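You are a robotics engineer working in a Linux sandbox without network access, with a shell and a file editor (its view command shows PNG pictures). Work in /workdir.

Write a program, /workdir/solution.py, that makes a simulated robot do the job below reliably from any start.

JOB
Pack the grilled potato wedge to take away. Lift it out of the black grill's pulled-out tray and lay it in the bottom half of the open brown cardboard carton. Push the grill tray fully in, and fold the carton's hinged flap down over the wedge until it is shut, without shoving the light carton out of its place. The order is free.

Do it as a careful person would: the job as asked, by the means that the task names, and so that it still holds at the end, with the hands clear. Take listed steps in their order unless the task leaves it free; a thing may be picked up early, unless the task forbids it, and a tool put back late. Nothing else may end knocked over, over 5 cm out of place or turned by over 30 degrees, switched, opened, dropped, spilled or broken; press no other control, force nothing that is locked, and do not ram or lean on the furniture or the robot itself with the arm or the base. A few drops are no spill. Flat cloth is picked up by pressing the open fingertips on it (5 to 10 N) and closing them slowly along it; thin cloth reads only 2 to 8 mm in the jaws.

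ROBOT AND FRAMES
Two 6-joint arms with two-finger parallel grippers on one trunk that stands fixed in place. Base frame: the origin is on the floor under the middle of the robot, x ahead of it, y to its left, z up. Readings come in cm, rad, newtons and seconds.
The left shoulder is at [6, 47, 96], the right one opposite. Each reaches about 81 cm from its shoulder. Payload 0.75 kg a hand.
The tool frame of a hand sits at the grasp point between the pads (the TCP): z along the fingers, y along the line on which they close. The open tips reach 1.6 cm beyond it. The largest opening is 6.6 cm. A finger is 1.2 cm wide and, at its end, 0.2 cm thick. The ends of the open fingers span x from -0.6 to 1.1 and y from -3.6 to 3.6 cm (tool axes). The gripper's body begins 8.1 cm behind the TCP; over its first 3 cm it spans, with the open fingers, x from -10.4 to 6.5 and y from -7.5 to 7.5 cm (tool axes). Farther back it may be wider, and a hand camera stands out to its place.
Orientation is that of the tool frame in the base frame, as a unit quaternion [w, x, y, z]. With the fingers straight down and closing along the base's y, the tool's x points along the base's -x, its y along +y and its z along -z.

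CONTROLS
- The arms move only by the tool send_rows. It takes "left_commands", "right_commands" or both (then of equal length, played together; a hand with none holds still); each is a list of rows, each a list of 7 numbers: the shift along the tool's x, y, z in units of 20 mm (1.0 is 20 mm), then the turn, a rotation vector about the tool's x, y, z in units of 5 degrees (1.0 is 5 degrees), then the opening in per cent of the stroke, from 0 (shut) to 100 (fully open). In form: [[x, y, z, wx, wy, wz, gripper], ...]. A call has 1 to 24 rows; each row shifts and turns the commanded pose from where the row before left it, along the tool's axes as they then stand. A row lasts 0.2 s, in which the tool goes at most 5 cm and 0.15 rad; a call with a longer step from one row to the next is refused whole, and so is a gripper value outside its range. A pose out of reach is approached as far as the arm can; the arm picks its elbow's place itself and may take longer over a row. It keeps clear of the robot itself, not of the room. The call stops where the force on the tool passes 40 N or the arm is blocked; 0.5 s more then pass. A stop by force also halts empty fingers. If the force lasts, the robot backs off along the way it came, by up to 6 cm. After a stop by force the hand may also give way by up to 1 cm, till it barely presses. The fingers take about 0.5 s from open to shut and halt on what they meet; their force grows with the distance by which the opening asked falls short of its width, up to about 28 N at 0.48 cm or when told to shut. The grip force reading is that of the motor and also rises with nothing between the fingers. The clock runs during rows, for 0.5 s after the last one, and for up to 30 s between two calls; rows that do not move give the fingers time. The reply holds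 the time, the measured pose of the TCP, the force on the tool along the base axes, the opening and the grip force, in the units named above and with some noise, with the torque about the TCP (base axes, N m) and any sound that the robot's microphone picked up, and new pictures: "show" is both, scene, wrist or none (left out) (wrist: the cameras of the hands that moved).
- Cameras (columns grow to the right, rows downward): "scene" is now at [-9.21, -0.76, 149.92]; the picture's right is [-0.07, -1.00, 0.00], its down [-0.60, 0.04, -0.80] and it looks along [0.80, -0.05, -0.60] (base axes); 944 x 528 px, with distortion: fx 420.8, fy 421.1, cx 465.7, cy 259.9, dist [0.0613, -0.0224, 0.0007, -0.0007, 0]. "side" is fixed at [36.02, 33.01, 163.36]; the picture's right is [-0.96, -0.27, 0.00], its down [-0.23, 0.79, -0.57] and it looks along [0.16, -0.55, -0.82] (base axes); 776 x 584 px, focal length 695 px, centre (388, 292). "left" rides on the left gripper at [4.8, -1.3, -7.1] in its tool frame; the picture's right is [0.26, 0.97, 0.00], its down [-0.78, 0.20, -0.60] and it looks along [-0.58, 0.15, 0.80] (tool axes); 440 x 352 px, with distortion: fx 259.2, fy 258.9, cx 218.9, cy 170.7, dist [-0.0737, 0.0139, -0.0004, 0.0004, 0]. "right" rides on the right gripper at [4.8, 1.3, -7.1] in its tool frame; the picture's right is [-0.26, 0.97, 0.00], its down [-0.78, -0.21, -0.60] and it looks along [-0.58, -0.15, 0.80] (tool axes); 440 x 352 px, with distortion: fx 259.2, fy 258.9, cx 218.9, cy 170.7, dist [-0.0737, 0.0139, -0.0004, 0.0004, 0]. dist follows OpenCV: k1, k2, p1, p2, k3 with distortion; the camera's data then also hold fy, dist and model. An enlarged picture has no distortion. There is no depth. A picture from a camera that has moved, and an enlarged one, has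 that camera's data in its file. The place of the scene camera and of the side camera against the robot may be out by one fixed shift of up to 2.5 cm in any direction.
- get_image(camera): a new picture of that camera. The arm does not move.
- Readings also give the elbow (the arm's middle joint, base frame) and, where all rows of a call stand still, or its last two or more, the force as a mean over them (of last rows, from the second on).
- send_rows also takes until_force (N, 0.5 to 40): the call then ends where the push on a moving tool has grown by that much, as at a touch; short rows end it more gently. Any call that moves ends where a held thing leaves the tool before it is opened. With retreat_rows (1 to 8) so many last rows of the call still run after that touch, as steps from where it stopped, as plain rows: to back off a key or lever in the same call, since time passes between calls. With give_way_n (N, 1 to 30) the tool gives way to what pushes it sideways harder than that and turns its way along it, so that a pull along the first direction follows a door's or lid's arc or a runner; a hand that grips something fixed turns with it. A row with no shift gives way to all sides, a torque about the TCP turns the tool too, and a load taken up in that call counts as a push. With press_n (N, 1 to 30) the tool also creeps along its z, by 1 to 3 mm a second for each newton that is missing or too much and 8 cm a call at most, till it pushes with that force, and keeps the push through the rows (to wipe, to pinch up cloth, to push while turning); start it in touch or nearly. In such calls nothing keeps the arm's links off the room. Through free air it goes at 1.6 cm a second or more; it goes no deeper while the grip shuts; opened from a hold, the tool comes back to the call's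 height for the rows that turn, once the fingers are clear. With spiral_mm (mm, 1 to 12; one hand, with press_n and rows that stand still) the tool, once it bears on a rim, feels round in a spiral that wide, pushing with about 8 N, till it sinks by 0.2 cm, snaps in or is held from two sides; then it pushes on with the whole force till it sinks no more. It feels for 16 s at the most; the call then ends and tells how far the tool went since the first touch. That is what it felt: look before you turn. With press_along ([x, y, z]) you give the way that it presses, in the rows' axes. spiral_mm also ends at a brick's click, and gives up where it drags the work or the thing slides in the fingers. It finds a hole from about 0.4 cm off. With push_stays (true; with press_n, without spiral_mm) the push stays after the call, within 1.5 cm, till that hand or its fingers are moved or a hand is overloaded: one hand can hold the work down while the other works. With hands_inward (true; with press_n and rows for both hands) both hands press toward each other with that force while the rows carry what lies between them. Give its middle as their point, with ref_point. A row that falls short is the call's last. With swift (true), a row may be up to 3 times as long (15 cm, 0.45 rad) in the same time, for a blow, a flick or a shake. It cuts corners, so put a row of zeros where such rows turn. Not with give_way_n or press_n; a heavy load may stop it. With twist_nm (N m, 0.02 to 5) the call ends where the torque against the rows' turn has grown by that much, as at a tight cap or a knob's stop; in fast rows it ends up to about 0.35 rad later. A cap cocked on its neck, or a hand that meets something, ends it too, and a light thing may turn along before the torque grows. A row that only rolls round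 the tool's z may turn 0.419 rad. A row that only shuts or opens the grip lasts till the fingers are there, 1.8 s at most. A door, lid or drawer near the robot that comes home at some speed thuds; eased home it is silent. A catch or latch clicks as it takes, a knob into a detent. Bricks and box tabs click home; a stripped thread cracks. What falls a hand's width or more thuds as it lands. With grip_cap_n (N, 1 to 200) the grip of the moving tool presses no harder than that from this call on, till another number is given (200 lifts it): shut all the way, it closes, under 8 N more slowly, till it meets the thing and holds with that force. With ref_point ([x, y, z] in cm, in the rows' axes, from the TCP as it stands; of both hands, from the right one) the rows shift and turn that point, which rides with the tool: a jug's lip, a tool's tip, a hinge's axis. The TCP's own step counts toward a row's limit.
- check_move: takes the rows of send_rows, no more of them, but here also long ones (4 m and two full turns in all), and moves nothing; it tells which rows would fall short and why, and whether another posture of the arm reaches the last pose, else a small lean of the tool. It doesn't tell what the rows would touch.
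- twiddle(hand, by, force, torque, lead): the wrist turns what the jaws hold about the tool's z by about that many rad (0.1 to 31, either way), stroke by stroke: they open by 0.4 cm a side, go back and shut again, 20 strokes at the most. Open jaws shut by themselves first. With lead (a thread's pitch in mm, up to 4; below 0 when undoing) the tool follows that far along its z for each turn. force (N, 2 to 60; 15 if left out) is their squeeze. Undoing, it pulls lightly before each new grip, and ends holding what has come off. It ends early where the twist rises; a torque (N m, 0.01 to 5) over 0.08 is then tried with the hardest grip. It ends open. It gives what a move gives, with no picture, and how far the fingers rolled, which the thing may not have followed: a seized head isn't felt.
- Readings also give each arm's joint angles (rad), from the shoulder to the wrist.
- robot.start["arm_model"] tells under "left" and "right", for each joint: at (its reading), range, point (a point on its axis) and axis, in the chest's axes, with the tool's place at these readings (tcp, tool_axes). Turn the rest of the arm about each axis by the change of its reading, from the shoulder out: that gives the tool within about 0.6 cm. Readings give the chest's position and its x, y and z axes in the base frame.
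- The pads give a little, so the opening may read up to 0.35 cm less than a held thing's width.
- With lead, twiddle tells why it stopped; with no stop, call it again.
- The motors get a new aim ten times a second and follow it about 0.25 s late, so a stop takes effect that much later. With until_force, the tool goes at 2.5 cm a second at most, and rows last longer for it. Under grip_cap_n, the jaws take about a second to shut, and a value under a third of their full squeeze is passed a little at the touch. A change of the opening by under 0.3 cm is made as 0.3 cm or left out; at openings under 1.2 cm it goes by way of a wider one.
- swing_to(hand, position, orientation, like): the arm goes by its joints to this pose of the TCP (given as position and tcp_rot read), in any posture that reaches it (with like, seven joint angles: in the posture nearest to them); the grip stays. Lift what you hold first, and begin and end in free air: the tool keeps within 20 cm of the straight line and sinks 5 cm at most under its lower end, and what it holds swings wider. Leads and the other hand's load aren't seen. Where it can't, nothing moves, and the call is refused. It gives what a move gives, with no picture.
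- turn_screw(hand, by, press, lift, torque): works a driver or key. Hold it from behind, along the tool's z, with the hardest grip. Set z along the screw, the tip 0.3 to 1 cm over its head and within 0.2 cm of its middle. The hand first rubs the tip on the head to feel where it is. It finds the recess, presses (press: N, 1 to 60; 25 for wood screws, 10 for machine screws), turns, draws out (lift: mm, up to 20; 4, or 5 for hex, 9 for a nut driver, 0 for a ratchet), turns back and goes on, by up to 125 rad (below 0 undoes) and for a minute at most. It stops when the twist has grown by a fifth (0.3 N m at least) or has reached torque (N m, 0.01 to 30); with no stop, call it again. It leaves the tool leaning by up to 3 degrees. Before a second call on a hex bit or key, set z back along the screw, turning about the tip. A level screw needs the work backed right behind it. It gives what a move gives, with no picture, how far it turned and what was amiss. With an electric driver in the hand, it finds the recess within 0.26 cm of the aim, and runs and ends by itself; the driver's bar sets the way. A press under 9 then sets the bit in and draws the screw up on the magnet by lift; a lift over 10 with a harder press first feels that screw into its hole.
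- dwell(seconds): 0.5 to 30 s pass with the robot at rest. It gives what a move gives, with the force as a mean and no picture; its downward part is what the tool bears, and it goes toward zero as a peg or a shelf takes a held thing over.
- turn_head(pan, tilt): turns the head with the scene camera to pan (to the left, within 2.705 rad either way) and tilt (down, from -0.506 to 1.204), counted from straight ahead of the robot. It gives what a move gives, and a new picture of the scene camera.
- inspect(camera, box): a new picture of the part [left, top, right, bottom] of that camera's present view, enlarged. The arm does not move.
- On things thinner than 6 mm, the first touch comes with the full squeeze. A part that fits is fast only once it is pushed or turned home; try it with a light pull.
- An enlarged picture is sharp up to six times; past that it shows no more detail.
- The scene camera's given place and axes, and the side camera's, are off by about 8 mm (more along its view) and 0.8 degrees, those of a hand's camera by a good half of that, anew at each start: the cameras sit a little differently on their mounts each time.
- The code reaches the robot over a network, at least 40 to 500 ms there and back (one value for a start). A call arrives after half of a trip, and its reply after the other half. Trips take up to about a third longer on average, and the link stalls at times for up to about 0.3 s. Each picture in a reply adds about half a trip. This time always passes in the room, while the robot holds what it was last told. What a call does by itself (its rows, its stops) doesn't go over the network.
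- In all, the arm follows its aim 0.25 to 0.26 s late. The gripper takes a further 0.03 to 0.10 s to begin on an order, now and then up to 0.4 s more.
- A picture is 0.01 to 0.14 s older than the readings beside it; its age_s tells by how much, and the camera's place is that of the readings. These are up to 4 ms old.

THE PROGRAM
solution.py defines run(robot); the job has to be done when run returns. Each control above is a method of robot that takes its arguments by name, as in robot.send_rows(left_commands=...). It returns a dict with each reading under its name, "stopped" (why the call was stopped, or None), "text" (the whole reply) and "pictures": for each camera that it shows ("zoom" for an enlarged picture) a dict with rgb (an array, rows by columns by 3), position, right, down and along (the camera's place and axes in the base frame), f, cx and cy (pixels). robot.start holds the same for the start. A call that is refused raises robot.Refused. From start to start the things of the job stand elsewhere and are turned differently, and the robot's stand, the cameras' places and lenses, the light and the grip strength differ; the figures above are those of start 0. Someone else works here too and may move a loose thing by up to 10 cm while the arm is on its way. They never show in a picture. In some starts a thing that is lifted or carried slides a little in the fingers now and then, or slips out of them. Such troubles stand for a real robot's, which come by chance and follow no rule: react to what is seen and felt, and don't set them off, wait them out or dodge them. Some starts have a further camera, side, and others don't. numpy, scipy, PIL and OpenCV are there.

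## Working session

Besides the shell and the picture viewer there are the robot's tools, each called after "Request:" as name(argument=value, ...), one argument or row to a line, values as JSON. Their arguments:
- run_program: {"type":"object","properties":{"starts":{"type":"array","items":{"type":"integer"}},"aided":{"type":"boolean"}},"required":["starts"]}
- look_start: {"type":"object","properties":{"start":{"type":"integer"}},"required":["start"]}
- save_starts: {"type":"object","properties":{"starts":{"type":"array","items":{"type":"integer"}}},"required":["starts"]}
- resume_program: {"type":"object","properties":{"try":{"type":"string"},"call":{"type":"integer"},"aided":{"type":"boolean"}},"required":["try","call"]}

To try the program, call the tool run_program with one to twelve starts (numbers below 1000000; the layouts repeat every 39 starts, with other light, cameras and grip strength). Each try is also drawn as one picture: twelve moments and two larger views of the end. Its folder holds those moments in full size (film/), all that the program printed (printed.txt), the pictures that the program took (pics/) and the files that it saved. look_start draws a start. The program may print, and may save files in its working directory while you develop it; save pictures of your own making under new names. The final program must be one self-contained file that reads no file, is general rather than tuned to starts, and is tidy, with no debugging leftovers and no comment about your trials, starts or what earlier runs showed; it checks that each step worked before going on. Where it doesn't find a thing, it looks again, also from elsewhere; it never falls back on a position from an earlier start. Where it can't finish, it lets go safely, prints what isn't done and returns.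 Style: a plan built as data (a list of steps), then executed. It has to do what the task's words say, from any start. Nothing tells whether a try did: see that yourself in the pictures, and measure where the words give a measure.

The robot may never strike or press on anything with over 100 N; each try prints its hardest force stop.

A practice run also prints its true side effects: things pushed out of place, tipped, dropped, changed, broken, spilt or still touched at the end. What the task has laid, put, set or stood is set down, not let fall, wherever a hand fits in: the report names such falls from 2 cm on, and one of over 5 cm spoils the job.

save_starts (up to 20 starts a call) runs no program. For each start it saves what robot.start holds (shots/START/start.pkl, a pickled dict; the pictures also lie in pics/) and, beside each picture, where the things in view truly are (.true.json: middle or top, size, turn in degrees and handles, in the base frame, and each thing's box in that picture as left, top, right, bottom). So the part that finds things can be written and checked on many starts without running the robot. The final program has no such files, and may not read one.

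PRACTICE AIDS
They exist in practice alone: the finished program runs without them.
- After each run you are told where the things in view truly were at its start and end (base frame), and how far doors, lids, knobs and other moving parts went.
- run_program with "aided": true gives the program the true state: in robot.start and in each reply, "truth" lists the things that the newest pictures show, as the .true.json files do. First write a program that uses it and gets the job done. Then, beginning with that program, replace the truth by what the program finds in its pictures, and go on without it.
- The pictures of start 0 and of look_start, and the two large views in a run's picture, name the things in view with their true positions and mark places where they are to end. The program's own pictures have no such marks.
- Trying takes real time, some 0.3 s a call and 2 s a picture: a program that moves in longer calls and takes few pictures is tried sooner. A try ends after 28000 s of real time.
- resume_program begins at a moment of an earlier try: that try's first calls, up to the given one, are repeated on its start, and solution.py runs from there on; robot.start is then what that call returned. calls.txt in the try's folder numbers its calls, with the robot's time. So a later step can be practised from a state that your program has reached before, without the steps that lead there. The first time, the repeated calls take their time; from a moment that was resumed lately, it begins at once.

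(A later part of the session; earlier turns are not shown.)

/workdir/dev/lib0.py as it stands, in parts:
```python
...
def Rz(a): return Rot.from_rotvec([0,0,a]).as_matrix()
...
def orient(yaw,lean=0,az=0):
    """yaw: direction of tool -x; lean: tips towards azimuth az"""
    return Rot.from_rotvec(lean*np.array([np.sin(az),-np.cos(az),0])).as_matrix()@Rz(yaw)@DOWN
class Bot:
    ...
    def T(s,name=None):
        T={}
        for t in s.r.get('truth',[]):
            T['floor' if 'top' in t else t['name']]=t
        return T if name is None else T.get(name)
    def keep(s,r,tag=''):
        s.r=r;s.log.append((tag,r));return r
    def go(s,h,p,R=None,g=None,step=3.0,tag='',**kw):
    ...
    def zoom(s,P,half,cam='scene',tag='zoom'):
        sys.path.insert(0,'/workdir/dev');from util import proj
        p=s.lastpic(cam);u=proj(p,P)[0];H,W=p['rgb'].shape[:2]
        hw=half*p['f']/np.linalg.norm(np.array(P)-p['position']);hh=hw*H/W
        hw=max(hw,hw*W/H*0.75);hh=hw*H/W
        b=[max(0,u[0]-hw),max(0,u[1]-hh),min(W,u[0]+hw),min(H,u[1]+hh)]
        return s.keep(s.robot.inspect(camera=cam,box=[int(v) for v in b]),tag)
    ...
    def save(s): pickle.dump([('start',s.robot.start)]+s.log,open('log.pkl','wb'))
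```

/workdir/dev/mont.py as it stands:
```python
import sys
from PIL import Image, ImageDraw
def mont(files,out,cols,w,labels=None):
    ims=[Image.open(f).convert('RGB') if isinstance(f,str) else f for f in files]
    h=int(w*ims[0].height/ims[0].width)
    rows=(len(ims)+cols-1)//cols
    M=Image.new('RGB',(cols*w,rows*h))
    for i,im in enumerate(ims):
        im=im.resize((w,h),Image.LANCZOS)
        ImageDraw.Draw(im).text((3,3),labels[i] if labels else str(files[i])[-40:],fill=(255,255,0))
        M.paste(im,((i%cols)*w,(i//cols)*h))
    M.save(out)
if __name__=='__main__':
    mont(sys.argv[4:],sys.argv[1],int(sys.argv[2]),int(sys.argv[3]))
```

View /workdir/dev/m1.png

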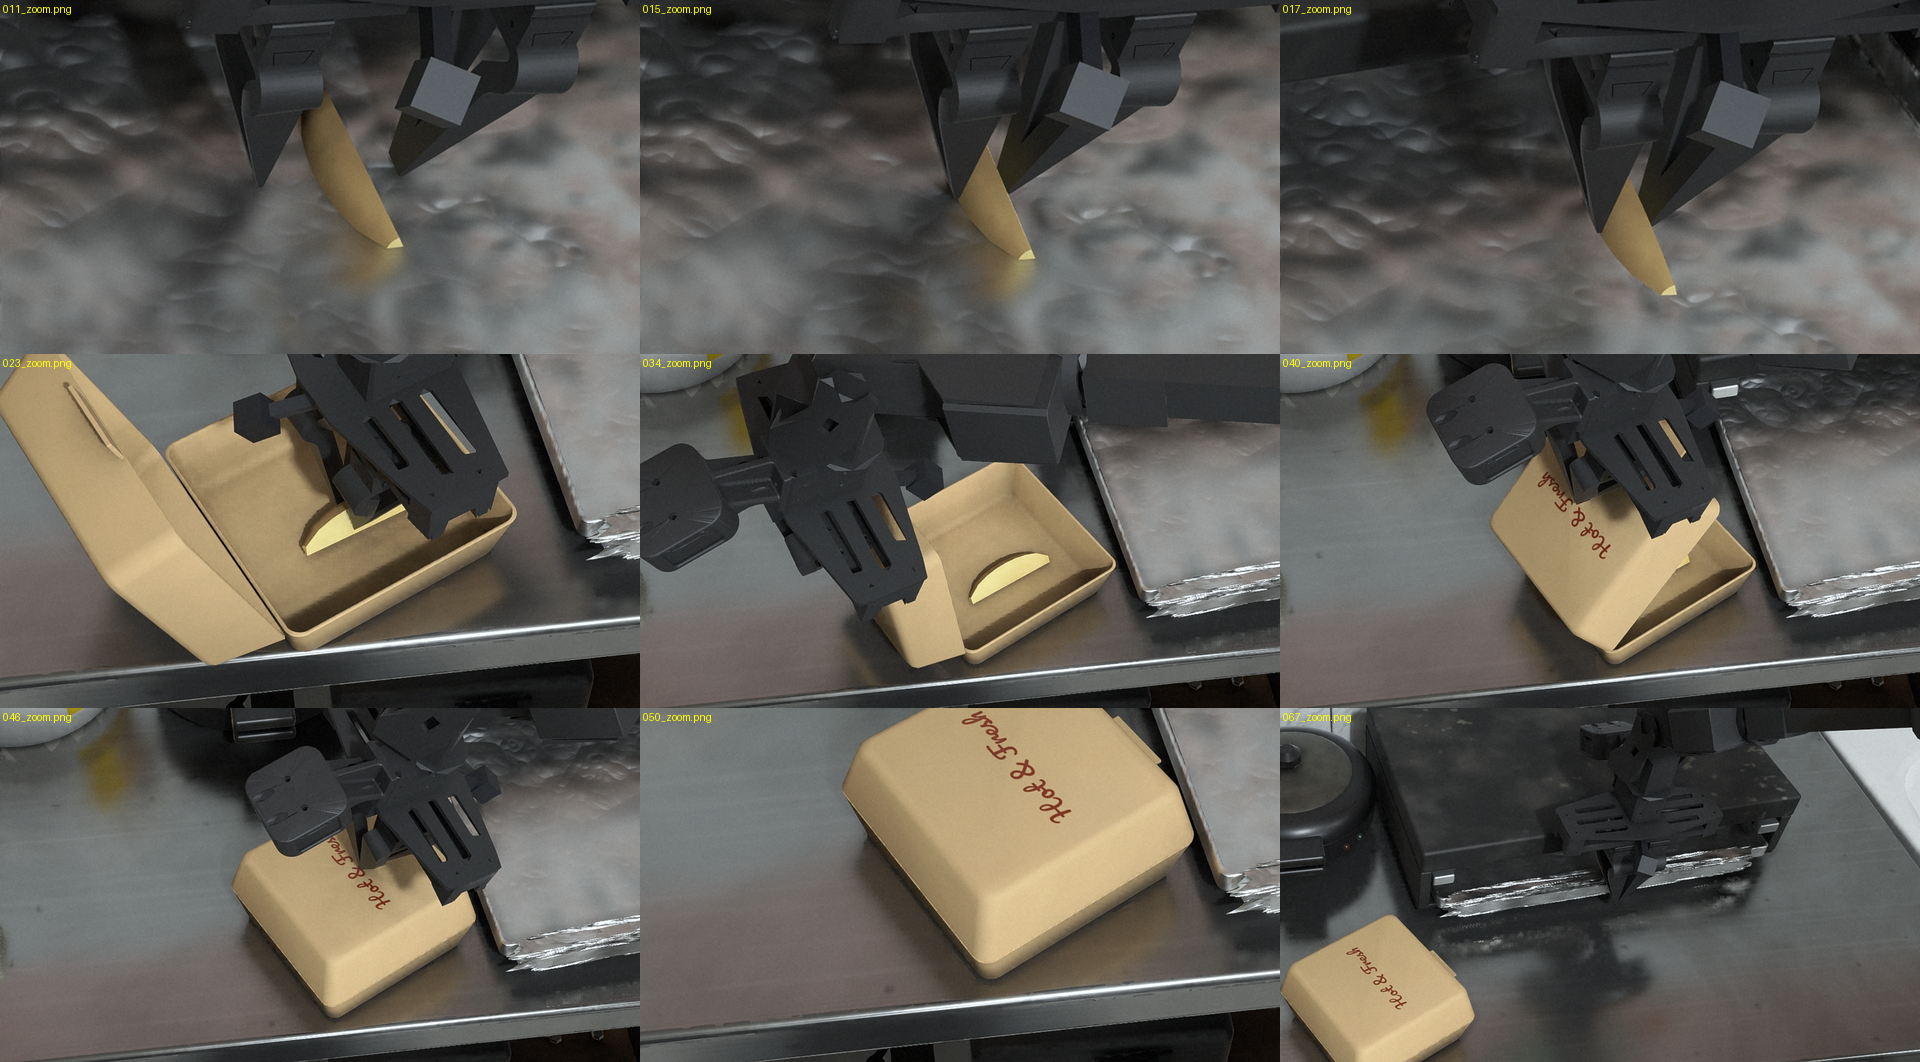

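View /workdir/dev/m2.png

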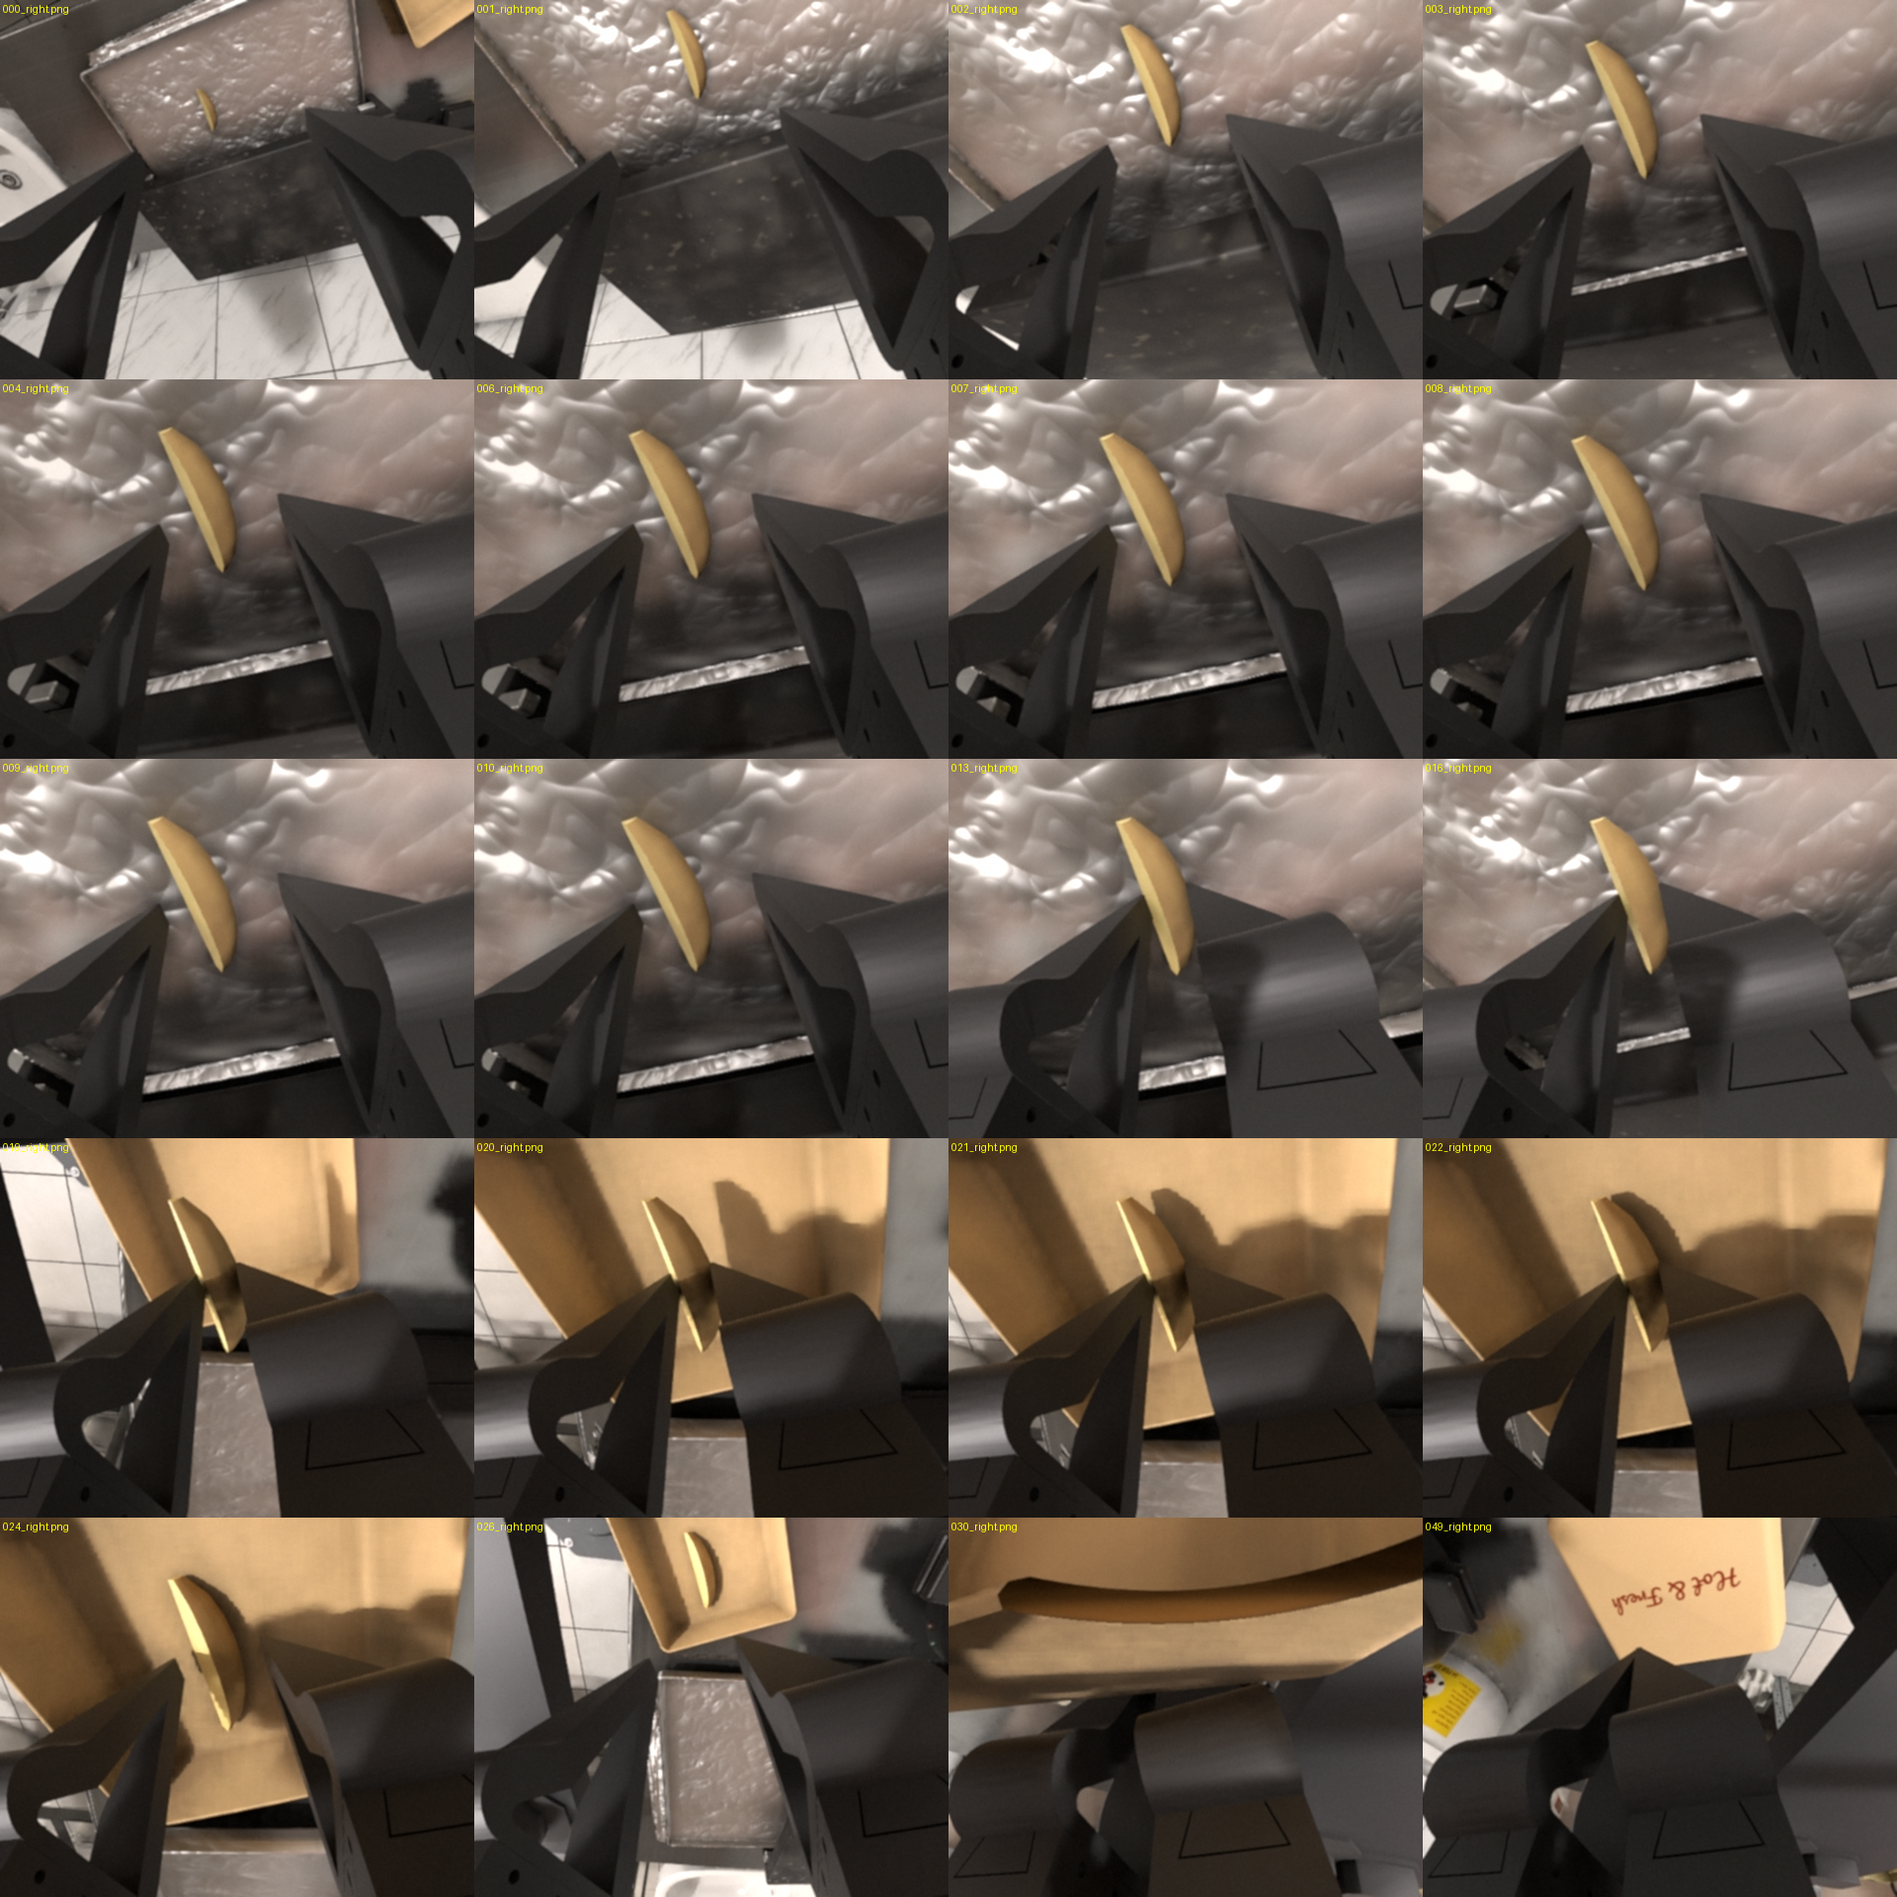

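```bash
cd /workdir; cat > solution.py <<'E'
import sys; sys.path.insert(0,'/workdir/dev')
from lib0 import *
def run(robot):
    b=Bot(robot);T=b.T()
    box=np.array(T['floor']['top'])
    b.go('left',[25,40,115],orient(0))
    b.keep(robot.turn_head(pan=-0.25,tilt=0.35),'head')
    cam=b.r['pictures']['scene']['position']
    P=np.array([42,-14,135.])
    d=P-cam;az=np.arctan2(d[1],d[0]);el=np.arctan2(-d[2],np.hypot(d[0],d[1]))
    P=np.array([36,-14,122.]);d=P+[0,0,8]-cam;az=np.arctan2(d[1],d[0]);el=np.arctan2(-d[2],np.hypot(d[0],d[1]))
    for yaw,g in ((0,100),(0,0),(-90,0),(90,0),(-90,100)):
        R=orient(az+np.radians(yaw),-el,az)
        b.go('right',P,R,g=g,tag=f'shape {yaw} {g}');b.go('right',P,R,show='scene',tag='settle')
        b.zoom(P-R[:,2]*9,15,tag=f'shape {yaw} {g}')
    b.go('right',[30,-35,112],orient(0),g=100)
    b.keep(robot.turn_head(pan=-0.2,tilt=0.9),'head')
    b.zoom(box+[0,3,5],16,tag='carton')
    b.zoom(np.array([45,-34,85.]),28,tag='grill')
    for h,S in(('right',np.array([6,-47,96.])),('left',np.array([6,47,96.]))):
        d=box-S;az=np.arctan2(d[1],d[0])
        for yaw,lean,laz,dist in ((0,0,0,20),(0,-15,0,22),(0,20,0,20),(45,0,0,20),(90,0,0,20),(-45,0,0,20),(-90,0,0,20),(0,20,90,20),(0,20,-90,20),(135,25,0,20),(170,35,0,20),(0,0,0,16),(0,0,0,28)):
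            R=orient(az+np.radians(yaw),np.radians(lean),az+np.radians(laz))
            view=R@np.array([-0.42,-0.15 if h=='right' else 0.15,0.9])
            p=box+[0,0,5]-view*dist
            p[2]=max(p[2],103)
            W=p-20*R[:,2]
            if np.linalg.norm(W-S)>59.5: p=p-(W-S)*[1,1,0]/np.linalg.norm((W-S)[:2])*(np.linalg.norm(W-S)-59.5)*1.2
            b.go(h,p,R,tag=f'view {yaw} {lean} {laz} {dist}');b.go(h,p,R,show='wrist',tag='view')
        b.go(h,[p[0],p[1],112],orient(az));b.go(h,[30,S[1]*0.8,112],orient(0))
    b.save()
E
```

```text
(no output)
```

Request:
run_program(
  starts=[5,12,13],
  aided=true,
)

```text
start 5: the program ran to its end; ended at 131 s after 81 calls; force stops 0; side effects: none; picture: runs/004_start5/film.png
truly, at the start (base frame, cm): potato wedge middle [43.3, -39.1, 82.7], turned 0.0 degrees; burger box top [33.9, -6.5, 80.2], turned 24.0 degrees; grill tray middle [40.2, -35.2, 82.2], slid to 17.0 (shut 0.0, open 19.0); burger box lid middle [29.3, 3.8, 89.0], turned to 110.2 degrees (shut 0.0, open 165.0); mince toast middle [43.0, 77.0, 97.8], turned -20.0 degrees; glass plate middle [43.0, 77.0, 96.7], turned -90.0 degrees; baking tray middle [53.5, 77.5, 96.2], turned 0.0 degrees; party grill middle [61.5, -34.0, 84.6], turned -86.0 degrees; tongs middle [62.1, 77.9, 97.5], turned -20.0 degrees; white cheese piece middle [38.0, 20.0, 81.5], turned -90.0 degrees; food box middle [62.8, 78.5, 98.9], turned 0.0 degrees; burger box middle [33.9, -6.5, 81.8], turned 24.0 degrees; olive tongs middle [66.6, 20.4, 90.7], turned -85.0 degrees; tongs arm middle [64.1, 79.6, 97.4], turned to -0.0 degrees (shut 0.0, open 15.0)
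truly, at the end (base frame, cm): potato wedge middle [43.3, -39.1, 82.7], turned 0.0 degrees; burger box top [33.9, -6.5, 80.2], turned 24.0 degrees; grill tray middle [40.2, -35.2, 82.2], slid to 17.0 (shut 0.0, open 19.0); burger box lid middle [29.3, 3.8, 89.0], turned to 110.2 degrees (shut 0.0, open 165.0); white cheese piece middle [38.0, 20.0, 81.5], turned -90.0 degrees; party grill middle [61.5, -34.0, 84.6], turned -86.0 degrees
truly, parts that move: grill tray slides from 0 (shut) to 190 (open) mm: 170 at the start, 170 to 170 on the way, 170 at the end; burger box lid turns from 0 (shut) to 165 (open) degrees: 110.2 at the start, 110.2 to 110.2 on the way, 110.2 at the end; tongs arm turns from 0 (shut) to 15 (open) degrees: -0 at the start, -0 to -0 on the way, -0 at the end; waffle iron lid turns from 0 (shut) to 84 (open) degrees: -0 at the start, -0 to -0 on the way, -0 at the end; olive tongs arm turns from 0 (shut) to 7 (open) degrees: -0 at the start, -0 to -0 on the way, -0 at the end
7] err [ 0.11 -0.31 -2.23] [ 2.39 -0.12 -0.47] F [11.4, -32.6, 9.6] w 6.6 0.1 None 
view left 94.9 at [ 23.87  -2.12 100.99] err [ 0.11 -0.29 -2.21] [ 2.39 -0.12 -0.36] F [10.8, -30.5, 9.4] w 6.6 0.1 None 
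view -45 0 0 20 left 99.5 at [ 33.44   2.39 102.87] err [-0.12 -0.02 -0.33] [ 1.19 -0.26  0.37] F [-16.1, 26.1, -13.0] w 6.6 0.0 None 
view left 100.3 at [ 33.54   2.24 102.78] err [-0.02 -0.17 -0.42] [ 0.75 -0.44  0.21] F [2.7, -6.6, 5.2] w 6.6 0.0 None 
view -90 0 0 20 left 102.3 at [ 36.68   4.36 102.76] err [-0.11 -0.08 -0.44] [ 1.17 -0.42  0.22] F [-17.0, 24.9, -13.0] w 6.6 0.1 None 
view left 103.0 at [ 36.69   4.35 102.77] err [-0.1  -0.09 -0.43] [ 1.17 -0.42  0.11] F [-17.6, 24.0, -12.2] w 6.6 0.1 None 
view 0 20 90 20 left 106.5 at [ 21.93  -2.44 102.38] err [ 0.01  0.04 -0.62] [ 1.21 -0.41 -0.27] F [-4.9, 30.8, -11.6] w 6.6 0.0 None 
view left 107.2 at [ 21.93  -2.47 102.34] err [ 0.01  0.01 -0.66] [ 1.17 -0.43 -0.02] F [-4.5, 30.5, -10.7] w 6.6 0.1 None 
view 0 20 -90 20 left 109.0 at [ 33.06   2.52 102.63] err [ 0.09  0.03 -0.51] [ 1.18 -0.92  0.38] F [-18.8, 22.7, -10.5] w 6.6 0.1 None 
view left 109.8 at [ 33.05   2.48 102.56] err [ 0.08 -0.01 -0.58] [ 0.95 -0.39  0.31] F [-18.9, 22.8, -11.3] w 6.6 0.1 None 
view 135 25 0 20 left 114.4 at [ 30.56  -7.83 104.24] err [ 0.19  0.17 -0.68] [ 0.96 -0.53  0.18] F [-11.0, 26.9, -11.6] w 6.6 0.0 None 
view left 115.2 at [ 30.56  -7.84 104.24] err [ 0.19  0.16 -0.68] [ 0.99 -0.37  0.15] F [-11.0, 26.5, -11.3] w 6.6 0.1 None 
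view 170 35 0 20 left 117.0 at [ 33.85  -3.3  102.82] err [ 0.07 -0.26 -2.17] [ 2.55  0.26 -0.39] F [11.0, -20.0, 4.2] w 6.6 0.1 None 
view left 117.7 at [ 33.84  -3.25 102.8 ] err [ 0.06 -0.21 -2.19] [ 2.62  0.24 -0.21] F [10.3, -20.2, 3.6] w 6.6 0.0 None 
view 0 0 0 16 left 124.0 at [ 28.64  -1.14 102.35] err [ 0.27 -0.12 -0.65] [ 1.06 -0.24  0.61] F [7.3, -14.1, 7.8] w 6.6 0.1 None 
view left 124.8 at [ 28.63  -1.12 102.29] err [ 0.26 -0.1  -0.71] [ 1.12 -0.14  0.61] F [6.9, -13.5, 9.6] w 6.6 0.0 None 
view 0 0 0 28 left 126.0 at [ 25.08   1.5  108.03] err [ 0.42 -0.68 -2.37] [2.81 0.44 0.2 ] F [0.1, 3.0, -9.0] w 6.6 0.0 None 
view left 126.7 at [ 25.04   1.56 108.12] err [ 0.38 -0.62 -2.28] [2.81 0.44 0.2 ] F [1.8, -1.9, -5.6] w 6.6 0.0 None 
 left 127.5 at [ 24.78   1.97 111.48] err [ 0.12 -0.21 -0.52] [ 0.94 -0.44  0.2 ] F [-5.6, 13.8, -7.6] w 6.6 0.1 None 
 left 130.5 at [ 30.21  37.35 111.7 ] err [ 0.21 -0.25 -0.3 ] [ 0.46  0.34 -0.23] F [11.1, -4.5, 7.9] w 6.6 0.1 None

start 12: the program ran to its end; ended at 151 s after 81 calls; force stops 0; side effects: none; picture: runs/004_start12/film.png
truly, at the start (base frame, cm): potato wedge middle [40.0, -30.5, 82.7], turned 57.0 degrees; burger box top [30.4, 3.8, 80.2], turned -97.0 degrees; grill tray middle [35.2, -35.2, 82.2], slid to 17.0 (shut 0.0, open 19.0); burger box lid middle [41.6, 2.4, 89.0], turned to 110.2 degrees (shut 0.0, open 165.0); burger box middle [30.4, 3.8, 81.8], turned -97.0 degrees; white cheese piece middle [33.0, 20.0, 81.5], turned -90.0 degrees; party grill middle [56.5, -34.0, 84.6], turned -86.0 degrees; pail lid middle [60.8, 13.4, 95.9], turned -90.0 degrees; waffle iron lid middle [58.2, -3.5, 86.5], turned to -0.0 degrees (shut 0.0, open 84.0); olive tongs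 arm middle [59.7, 18.5, 88.8], turned to -0.0 degrees (shut 0.0, open 7.0); waffle iron middle [57.8, -3.5, 83.0], turned -90.0 degrees; olive tongs middle [61.6, 20.4, 90.7], turned -85.0 degrees; olives pail middle [61.0, 16.8, 87.5], turned -28.0 degrees
truly, at the end (base frame, cm): potato wedge middle [40.0, -30.5, 82.7], turned 57.0 degrees; burger box top [30.4, 3.8, 80.2], turned -97.0 degrees; grill tray middle [35.2, -35.2, 82.2], slid to 17.0 (shut 0.0, open 19.0); burger box lid middle [41.6, 2.4, 89.0], turned to 110.2 degrees (shut 0.0, open 165.0); white cheese piece middle [33.0, 20.0, 81.5], turned -90.0 degrees; party grill middle [56.5, -34.0, 84.6], turned -86.0 degrees; olive tongs middle [61.6, 20.4, 90.7], turned -85.0 degrees; olive tongs arm middle [59.7, 18.5, 88.8], turned to -0.0 degrees (shut 0.0, open 7.0); pail lid middle [60.8, 13.4, 95.9], turned -90.0 degrees; mince toast middle [38.0, 77.0, 97.8], turned -20.0 degrees; glass plate middle [38.0, 77.0, 96.7], turned -90.0 degrees
truly, parts that move: grill tray slides from 0 (shut) to 190 (open) mm: 170 at the start, 170 to 170 on the way, 170 at the end; burger box lid turns from 0 (shut) to 165 (open) degrees: 110.2 at the start, 110.2 to 110.2 on the way, 110.2 at the end; waffle iron lid turns from 0 (shut) to 84 (open) degrees: -0 at the start, -0 to -0 on the way, -0 at the end; olive tongs arm turns from 0 (shut) to 7 (open) degrees: -0 at the start, -0 to -0 on the way, -0 at the end
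0 0 20 left 110.2 at [ 24.3   -2.4  103.65] err [-0.13  0.18  0.45] [ 0.06 -0.22 -0.39] F [-10.8, 30.2, -13.9] w 6.6 0.0 None 
view left 111.2 at [ 24.35  -2.43 103.64] err [-0.08  0.15  0.44] [-0.08 -0.14 -0.13] F [-0.5, 0.9, 3.6] w 6.6 0.0 None 
view -45 0 0 20 left 116.0 at [ 29.89  12.45 102.56] err [ 0.13 -0.25 -0.64] [0.57 0.58 0.27] F [8.0, -12.3, 1.4] w 6.6 0.0 None 
view left 116.9 at [ 29.9   12.47 102.57] err [ 0.14 -0.23 -0.63] [0.66 0.65 0.01] F [4.0, -7.6, -0.7] w 6.6 0.0 None 
view -90 0 0 20 left 119.2 at [ 36.06  10.68 103.6 ] err [-0.18  0.14  0.4 ] [-0.3 -0.2  0.2] F [-16.1, 16.6, -8.9] w 6.6 0.1 None 
view left 120.2 at [ 36.11  10.7  103.64] err [-0.13  0.16  0.44] [-0.33 -0.09 -0.02] F [-15.2, 16.3, -9.5] w 6.6 0.1 None 
view 0 20 90 20 left 123.8 at [ 18.57   7.03 103.35] err [0.12 0.33 0.35] [-0.53 -0.26 -0.19] F [-2.5, 19.3, -8.1] w 6.6 0.1 None 
view left 124.7 at [ 18.57   7.01 103.37] err [0.12 0.31 0.37] [-0.56 -0.27 -0.04] F [-2.0, 18.1, -7.0] w 6.6 0.0 None 
view 0 20 -90 20 left 126.8 at [ 28.99  12.94 103.45] err [-0.18  0.18  0.31] [-0.53 -0.69  0.11] F [-13.2, 13.2, -8.0] w 6.6 0.0 None 
view left 127.7 at [ 29.01  12.94 103.5 ] err [-0.16  0.18  0.36] [-0.72 -0.58  0.13] F [-12.1, 11.5, -8.4] w 6.6 0.0 None 
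view 135 25 0 20 left 132.6 at [ 27.01   2.61 105.32] err [0.08 0.43 0.4 ] [-0.55 -0.14  0.09] F [-5.9, 17.2, -8.4] w 6.6 0.1 None 
view left 133.5 at [ 27.03   2.55 105.3 ] err [0.1  0.37 0.38] [-0.39 -0.14  0.2 ] F [-6.2, 16.9, -8.2] w 6.6 0.1 None 
view 170 35 0 20 left 135.6 at [ 30.25   7.13 104.4 ] err [ 0.08 -0.12 -0.59] [ 0.75  0.54 -0.5 ] F [8.3, -15.8, 4.7] w 6.6 0.1 None 
view left 136.5 at [ 30.26   7.14 104.39] err [ 0.09 -0.11 -0.6 ] [ 0.66  0.6  -0.53] F [8.5, -15.3, 4.8] w 6.6 0.1 None 
view 0 0 0 16 left 143.0 at [ 25.04   8.77 103.44] err [0.03 0.3  0.44] [-0.61  0.09  0.8 ] F [-5.6, 12.1, -6.5] w 6.6 0.1 None 
view left 144.1 at [ 25.06   8.76 103.45] err [0.05 0.29 0.45] [-0.57 -0.07  0.64] F [-5.0, 13.3, -6.3] w 6.6 0.1 None 
view 0 0 0 28 left 145.7 at [ 21.16  11.89 109.37] err [ 0.2  -0.08 -1.03] [1.33 0.68 0.38] F [0.9, 1.6, -9.5] w 6.6 0.0 None 
view left 146.7 at [ 21.14  11.89 109.46] err [ 0.18 -0.08 -0.94] [1.27 0.59 0.28] F [0.2, 0.6, -9.4] w 6.6 0.1 None 
 left 147.7 at [ 21.07  12.02 111.42] err [ 0.11  0.05 -0.58] [0.8  0.46 0.38] F [-2.2, 6.6, -10.0] w 6.6 0.0 None 
 left 150.4 at [ 30.24  37.65 111.83] err [ 0.24  0.05 -0.17] [-0.69  0.57 -0.23] F [13.8, -5.7, 7.3] w 6.6 0.0 None

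start 13: the program ran to its end; ended at 151 s after 81 calls; force stops 0; side effects: none; picture: runs/004_start13/film.png
truly, at the start (base frame, cm): potato wedge middle [34.5, -42.0, 82.7], turned 54.0 degrees; burger box top [31.9, -10.7, 80.2], turned -41.0 degrees; grill tray middle [35.2, -40.2, 82.2], slid to 17.0 (shut 0.0, open 19.0); burger box lid middle [39.2, -2.1, 89.0], turned to 110.2 degrees (shut 0.0, open 165.0); mince toast middle [38.0, 72.0, 97.8], turned -20.0 degrees; glass plate middle [38.0, 72.0, 96.7], turned -90.0 degrees; baking tray middle [48.5, 72.5, 96.2], turned 0.0 degrees; party grill middle [56.5, -39.0, 84.6], turned -86.0 degrees; tongs middle [57.2, 72.9, 97.5], turned -20.0 degrees; food box middle [57.8, 73.5, 98.9], turned 0.0 degrees; tongs arm middle [59.2, 74.5, 97.4], turned to -0.0 degrees (shut 0.0, open 15.0); burger box middle [31.9, -10.7, 81.8], turned -41.0 degrees; olive tongs middle [61.6, 15.4, 90.7], turned -85.0 degrees; white cheese piece middle [33.0, 15.0, 81.5], turned -90.0 degrees; pail handle middle [27.4, 71.5, 75.2], turned to -0.0 degrees (shut 0.0, open 234.0); olive tongs arm middle [59.7, 13.5, 88.8], turned to -0.0 degrees (shut 0.0, open 7.0)
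truly, at the end (base frame, cm): potato wedge middle [34.5, -42.0, 82.7], turned 54.0 degrees; burger box top [31.9, -10.7, 80.2], turned -41.0 degrees; grill tray middle [35.2, -40.2, 82.2], slid to 17.0 (shut 0.0, open 19.0); burger box lid middle [39.2, -2.1, 89.0], turned to 110.2 degrees (shut 0.0, open 165.0); party grill middle [56.5, -39.0, 84.6], turned -86.0 degrees; white cheese piece middle [33.0, 15.0, 81.5], turned -90.0 degrees; baking tray middle [48.5, 72.5, 96.2], turned 0.0 degrees; olive tongs middle [61.6, 15.4, 90.7], turned -85.0 degrees; burger box middle [31.9, -10.7, 81.8], turned -41.0 degrees; olive tongs arm middle [59.7, 13.5, 88.8], turned to -0.0 degrees (shut 0.0, open 7.0)
truly, parts that move: grill tray slides from 0 (shut) to 190 (open) mm: 170 at the start, 170 to 170 on the way, 170 at the end; burger box lid turns from 0 (shut) to 165 (open) degrees: 110.2 at the start, 110.2 to 110.2 on the way, 110.2 at the end; tongs arm turns from 0 (shut) to 15 (open) degrees: -0 at the start, -0 to -0 on the way, -0 at the end; pail handle turns from 0 (shut) to 234 (open) degrees: -0 at the start, -0 to -0 on the way, -0 at the end; olive tongs arm turns from 0 (shut) to 7 (open) degrees: -0 at the start, -0 to -0 on the way, -0 at the end; waffle iron lid turns from 0 (shut) to 84 (open) degrees: -0 at the start, -0 to -0 on the way, -0 at the end
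.02 -0.29 -2.08] [ 2.5  -0.17 -0.5 ] F [9.7, -33.4, 9.5] w 6.59 0.0 None 
view left 110.2 at [ 21.07  -2.65 101.03] err [ 0.01 -0.24 -2.17] [ 2.5  -0.17 -0.38] F [9.4, -32.9, 8.9] w 6.59 0.1 None 
view -45 0 0 20 left 115.1 at [ 30.75   0.53 102.78] err [-0.12  0.04 -0.42] [ 0.9  -0.49  0.3 ] F [-12.5, 24.9, -10.2] w 6.59 0.1 None 
view left 116.0 at [ 30.85   0.55 102.81] err [-0.02  0.06 -0.39] [ 0.93 -0.33  0.14] F [-10.4, 20.1, -7.8] w 6.59 0.1 None 
view -90 0 0 20 left 118.3 at [ 33.77   2.43 101.33] err [-0.01 -0.3  -1.87] [2.15 0.34 0.31] F [1.8, -4.0, -3.0] w 6.59 0.1 None 
view left 119.3 at [ 33.77   2.45 101.36] err [-0.01 -0.28 -1.84] [2.27 0.37 0.2 ] F [-0.4, -1.2, -5.8] w 6.59 0.1 None 
view 0 20 90 20 left 123.0 at [ 19.79  -2.89 102.5 ] err [ 0.05  0.09 -0.5 ] [ 0.83 -0.31 -0.25] F [-4.3, 32.2, -12.7] w 6.59 0.1 None 
view left 124.0 at [ 19.78  -2.91 102.52] err [ 0.04  0.07 -0.48] [ 0.9  -0.38 -0.08] F [-3.4, 32.2, -12.0] w 6.59 0.0 None 
view 0 20 -90 20 left 126.0 at [ 30.22   0.47 102.8 ] err [ 0.09  0.15 -0.34] [ 1.13 -1.02  0.21] F [-19.2, 26.7, -12.3] w 6.59 0.0 None 
view left 127.0 at [ 30.23   0.39 102.8 ] err [ 0.1   0.07 -0.34] [ 0.99 -0.8   0.15] F [-18.9, 25.5, -11.4] w 6.59 0.0 None 
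view 135 25 0 20 left 131.9 at [ 27.77 -10.18 104.29] err [ 0.08  0.17 -0.63] [ 1.01 -0.48 -0.08] F [-10.4, 30.9, -13.0] w 6.59 0.1 None 
view left 132.9 at [ 27.79 -10.22 104.3 ] err [ 0.1   0.13 -0.62] [ 0.9  -0.51  0.08] F [-10.5, 31.6, -12.8] w 6.59 0.0 None 
view 170 35 0 20 left 135.0 at [ 32.01  -7.55 102.54] err [ 0.02 -0.31 -2.45] [ 2.57  0.13 -0.61] F [11.9, -25.0, 6.9] w 6.59 0.0 None 
view left 135.9 at [ 32.03  -7.54 102.56] err [ 0.04 -0.3  -2.43] [ 2.44  0.26 -0.4 ] F [8.7, -19.2, 2.7] w 6.59 0.0 None 
view 0 0 0 16 left 142.8 at [ 25.71  -2.15 101.22] err [ 0.17 -0.15 -1.78] [2.   0.34 0.73] F [11.9, -27.9, 9.6] w 6.59 0.1 None 
view left 143.8 at [ 25.73  -2.14 100.74] err [ 0.19 -0.14 -2.26] [2.41 0.35 0.42] F [14.4, -35.3, 10.7] w 6.59 0.2 None 
view 0 0 0 28 left 145.2 at [ 22.59   0.68 107.79] err [ 0.36 -0.53 -2.61] [2.66 0.32 0.07] F [-0.7, 3.9, -9.6] w 6.59 0.1 None 
view left 146.2 at [ 22.54   0.74 108.04] err [ 0.31 -0.47 -2.36] [2.51 0.29 0.16] F [6.6, -14.2, 0.0] w 6.59 0.1 None 
 left 147.3 at [ 22.33   1.2  111.42] err [ 0.1  -0.01 -0.58] [ 0.58 -0.37  0.16] F [-7.8, 24.0, -15.0] w 6.59 0.1 None 
 left 150.7 at [ 30.45  37.53 111.71] err [ 0.45 -0.07 -0.29] [ 0.34  0.11 -0.11] F [12.4, -6.5, 7.4] w 6.59 0.0 None
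```

```bash
cd /workdir/runs/004_start5/pics; ls *zoom.png; python3 ../../../dev/mont.py ../../../dev/m1.png 2 944 $(ls *zoom.png | head -6); grep shape ../printed.txt
```

```text
005_zoom.png
008_zoom.png
011_zoom.png
016_zoom.png
021_zoom.png
024_zoom.png
025_zoom.png
shape 0 100 right 4.6 at [ 34.63 -24.16 117.56] err [ -1.37 -10.16  -4.44] [ -1.97 -14.42   6.89] F [-16.0, -10.8, -16.0] w 6.6 0.2 None ['right hand out of reach, approached as far as the arm can: row 4 (row 4: joint 5 at its end (1 is at the shoulder); short by 0.4 cm and 0.017 rad)']
shape 0 0 right 6.8 at [ 34.62 -24.03 117.65] err [ -1.38 -10.03  -4.35] [ -1.9  -14.08   7.  ] F [-8.2, -6.2, -7.0] w 0.0 25.5 None 
shape -90 0 right 11.1 at [ 34.61 -24.08 117.61] err [ -1.39 -10.08  -4.39] [ -1.59 -13.7    7.41] F [-1.4, -1.1, -1.6] w 0.0 26.3 None 
shape 90 0 right 18.5 at [ 34.57 -24.14 117.58] err [ -1.43 -10.14  -4.42] [ -2.11 -13.62   6.62] F [-12.9, -8.8, -15.9] w 0.0 26.0 None 
shape -90 100 right 26.0 at [ 34.61 -24.06 117.57] err [ -1.39 -10.06  -4.43] [ -1.73 -13.85   7.61] F [2.3, 2.2, 2.3] w 6.56 0.2 None 
```

View /workdir/dev/m1.png

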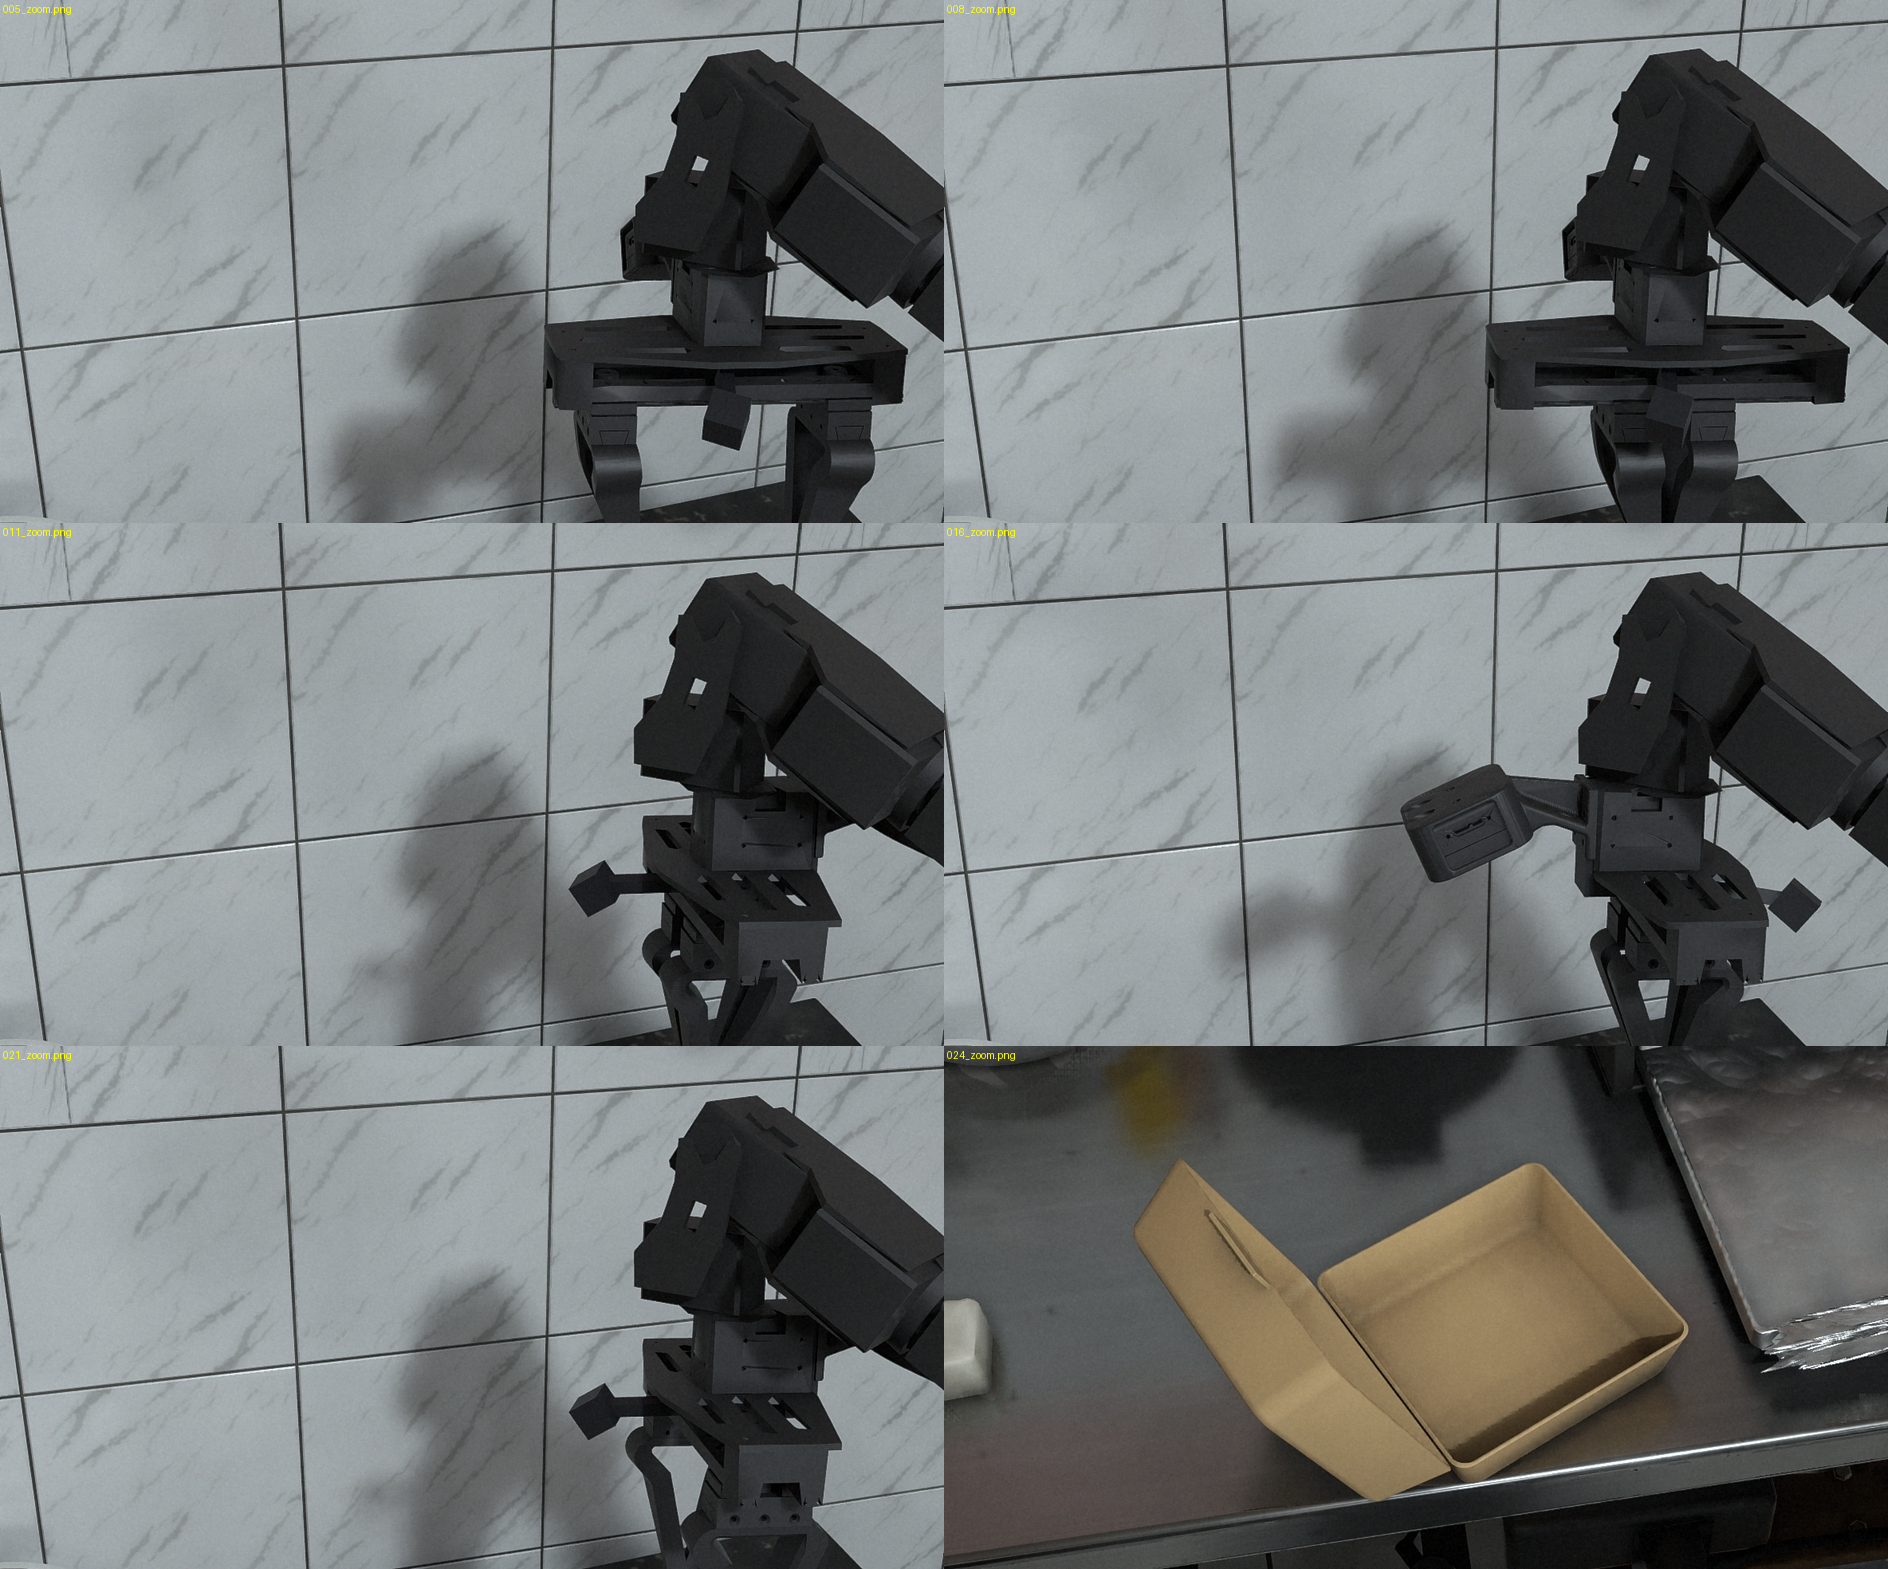

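```bash
cd /workdir; cat > solution.py <<'E'
import sys; sys.path.insert(0,'/workdir/dev')
from lib0 import *
def run(robot):
    b=Bot(robot);T=b.T()
    b.keep(robot.turn_head(pan=-0.1,tilt=0.35),'head')
    cam=b.r['pictures']['scene']['position']
    P=np.array([36,4,130.])
    b.go('right',[36,-10,125],orient(np.pi/2,np.radians(60),np.pi/2))
    for yaw,g in ((20,100),(20,0),(110,0),(110,100),(-70,0)):
        R=orient(np.pi/2,np.pi/2,np.pi/2)@Rz(np.radians(yaw))
        b.go('right',P,R,g=g,tag=f'shape {yaw} {g}');b.go('right',P,R,show='scene',tag='settle')
        b.zoom(P-R[:,2]*12,17,tag=f'shape {yaw} {g}')
    b.go('right',[30,-35,120],orient(0),g=100)
    b.keep(robot.turn_head(pan=-0.5,tilt=1.0),'head')
    b.save()
E
```

```text
(no output)
```

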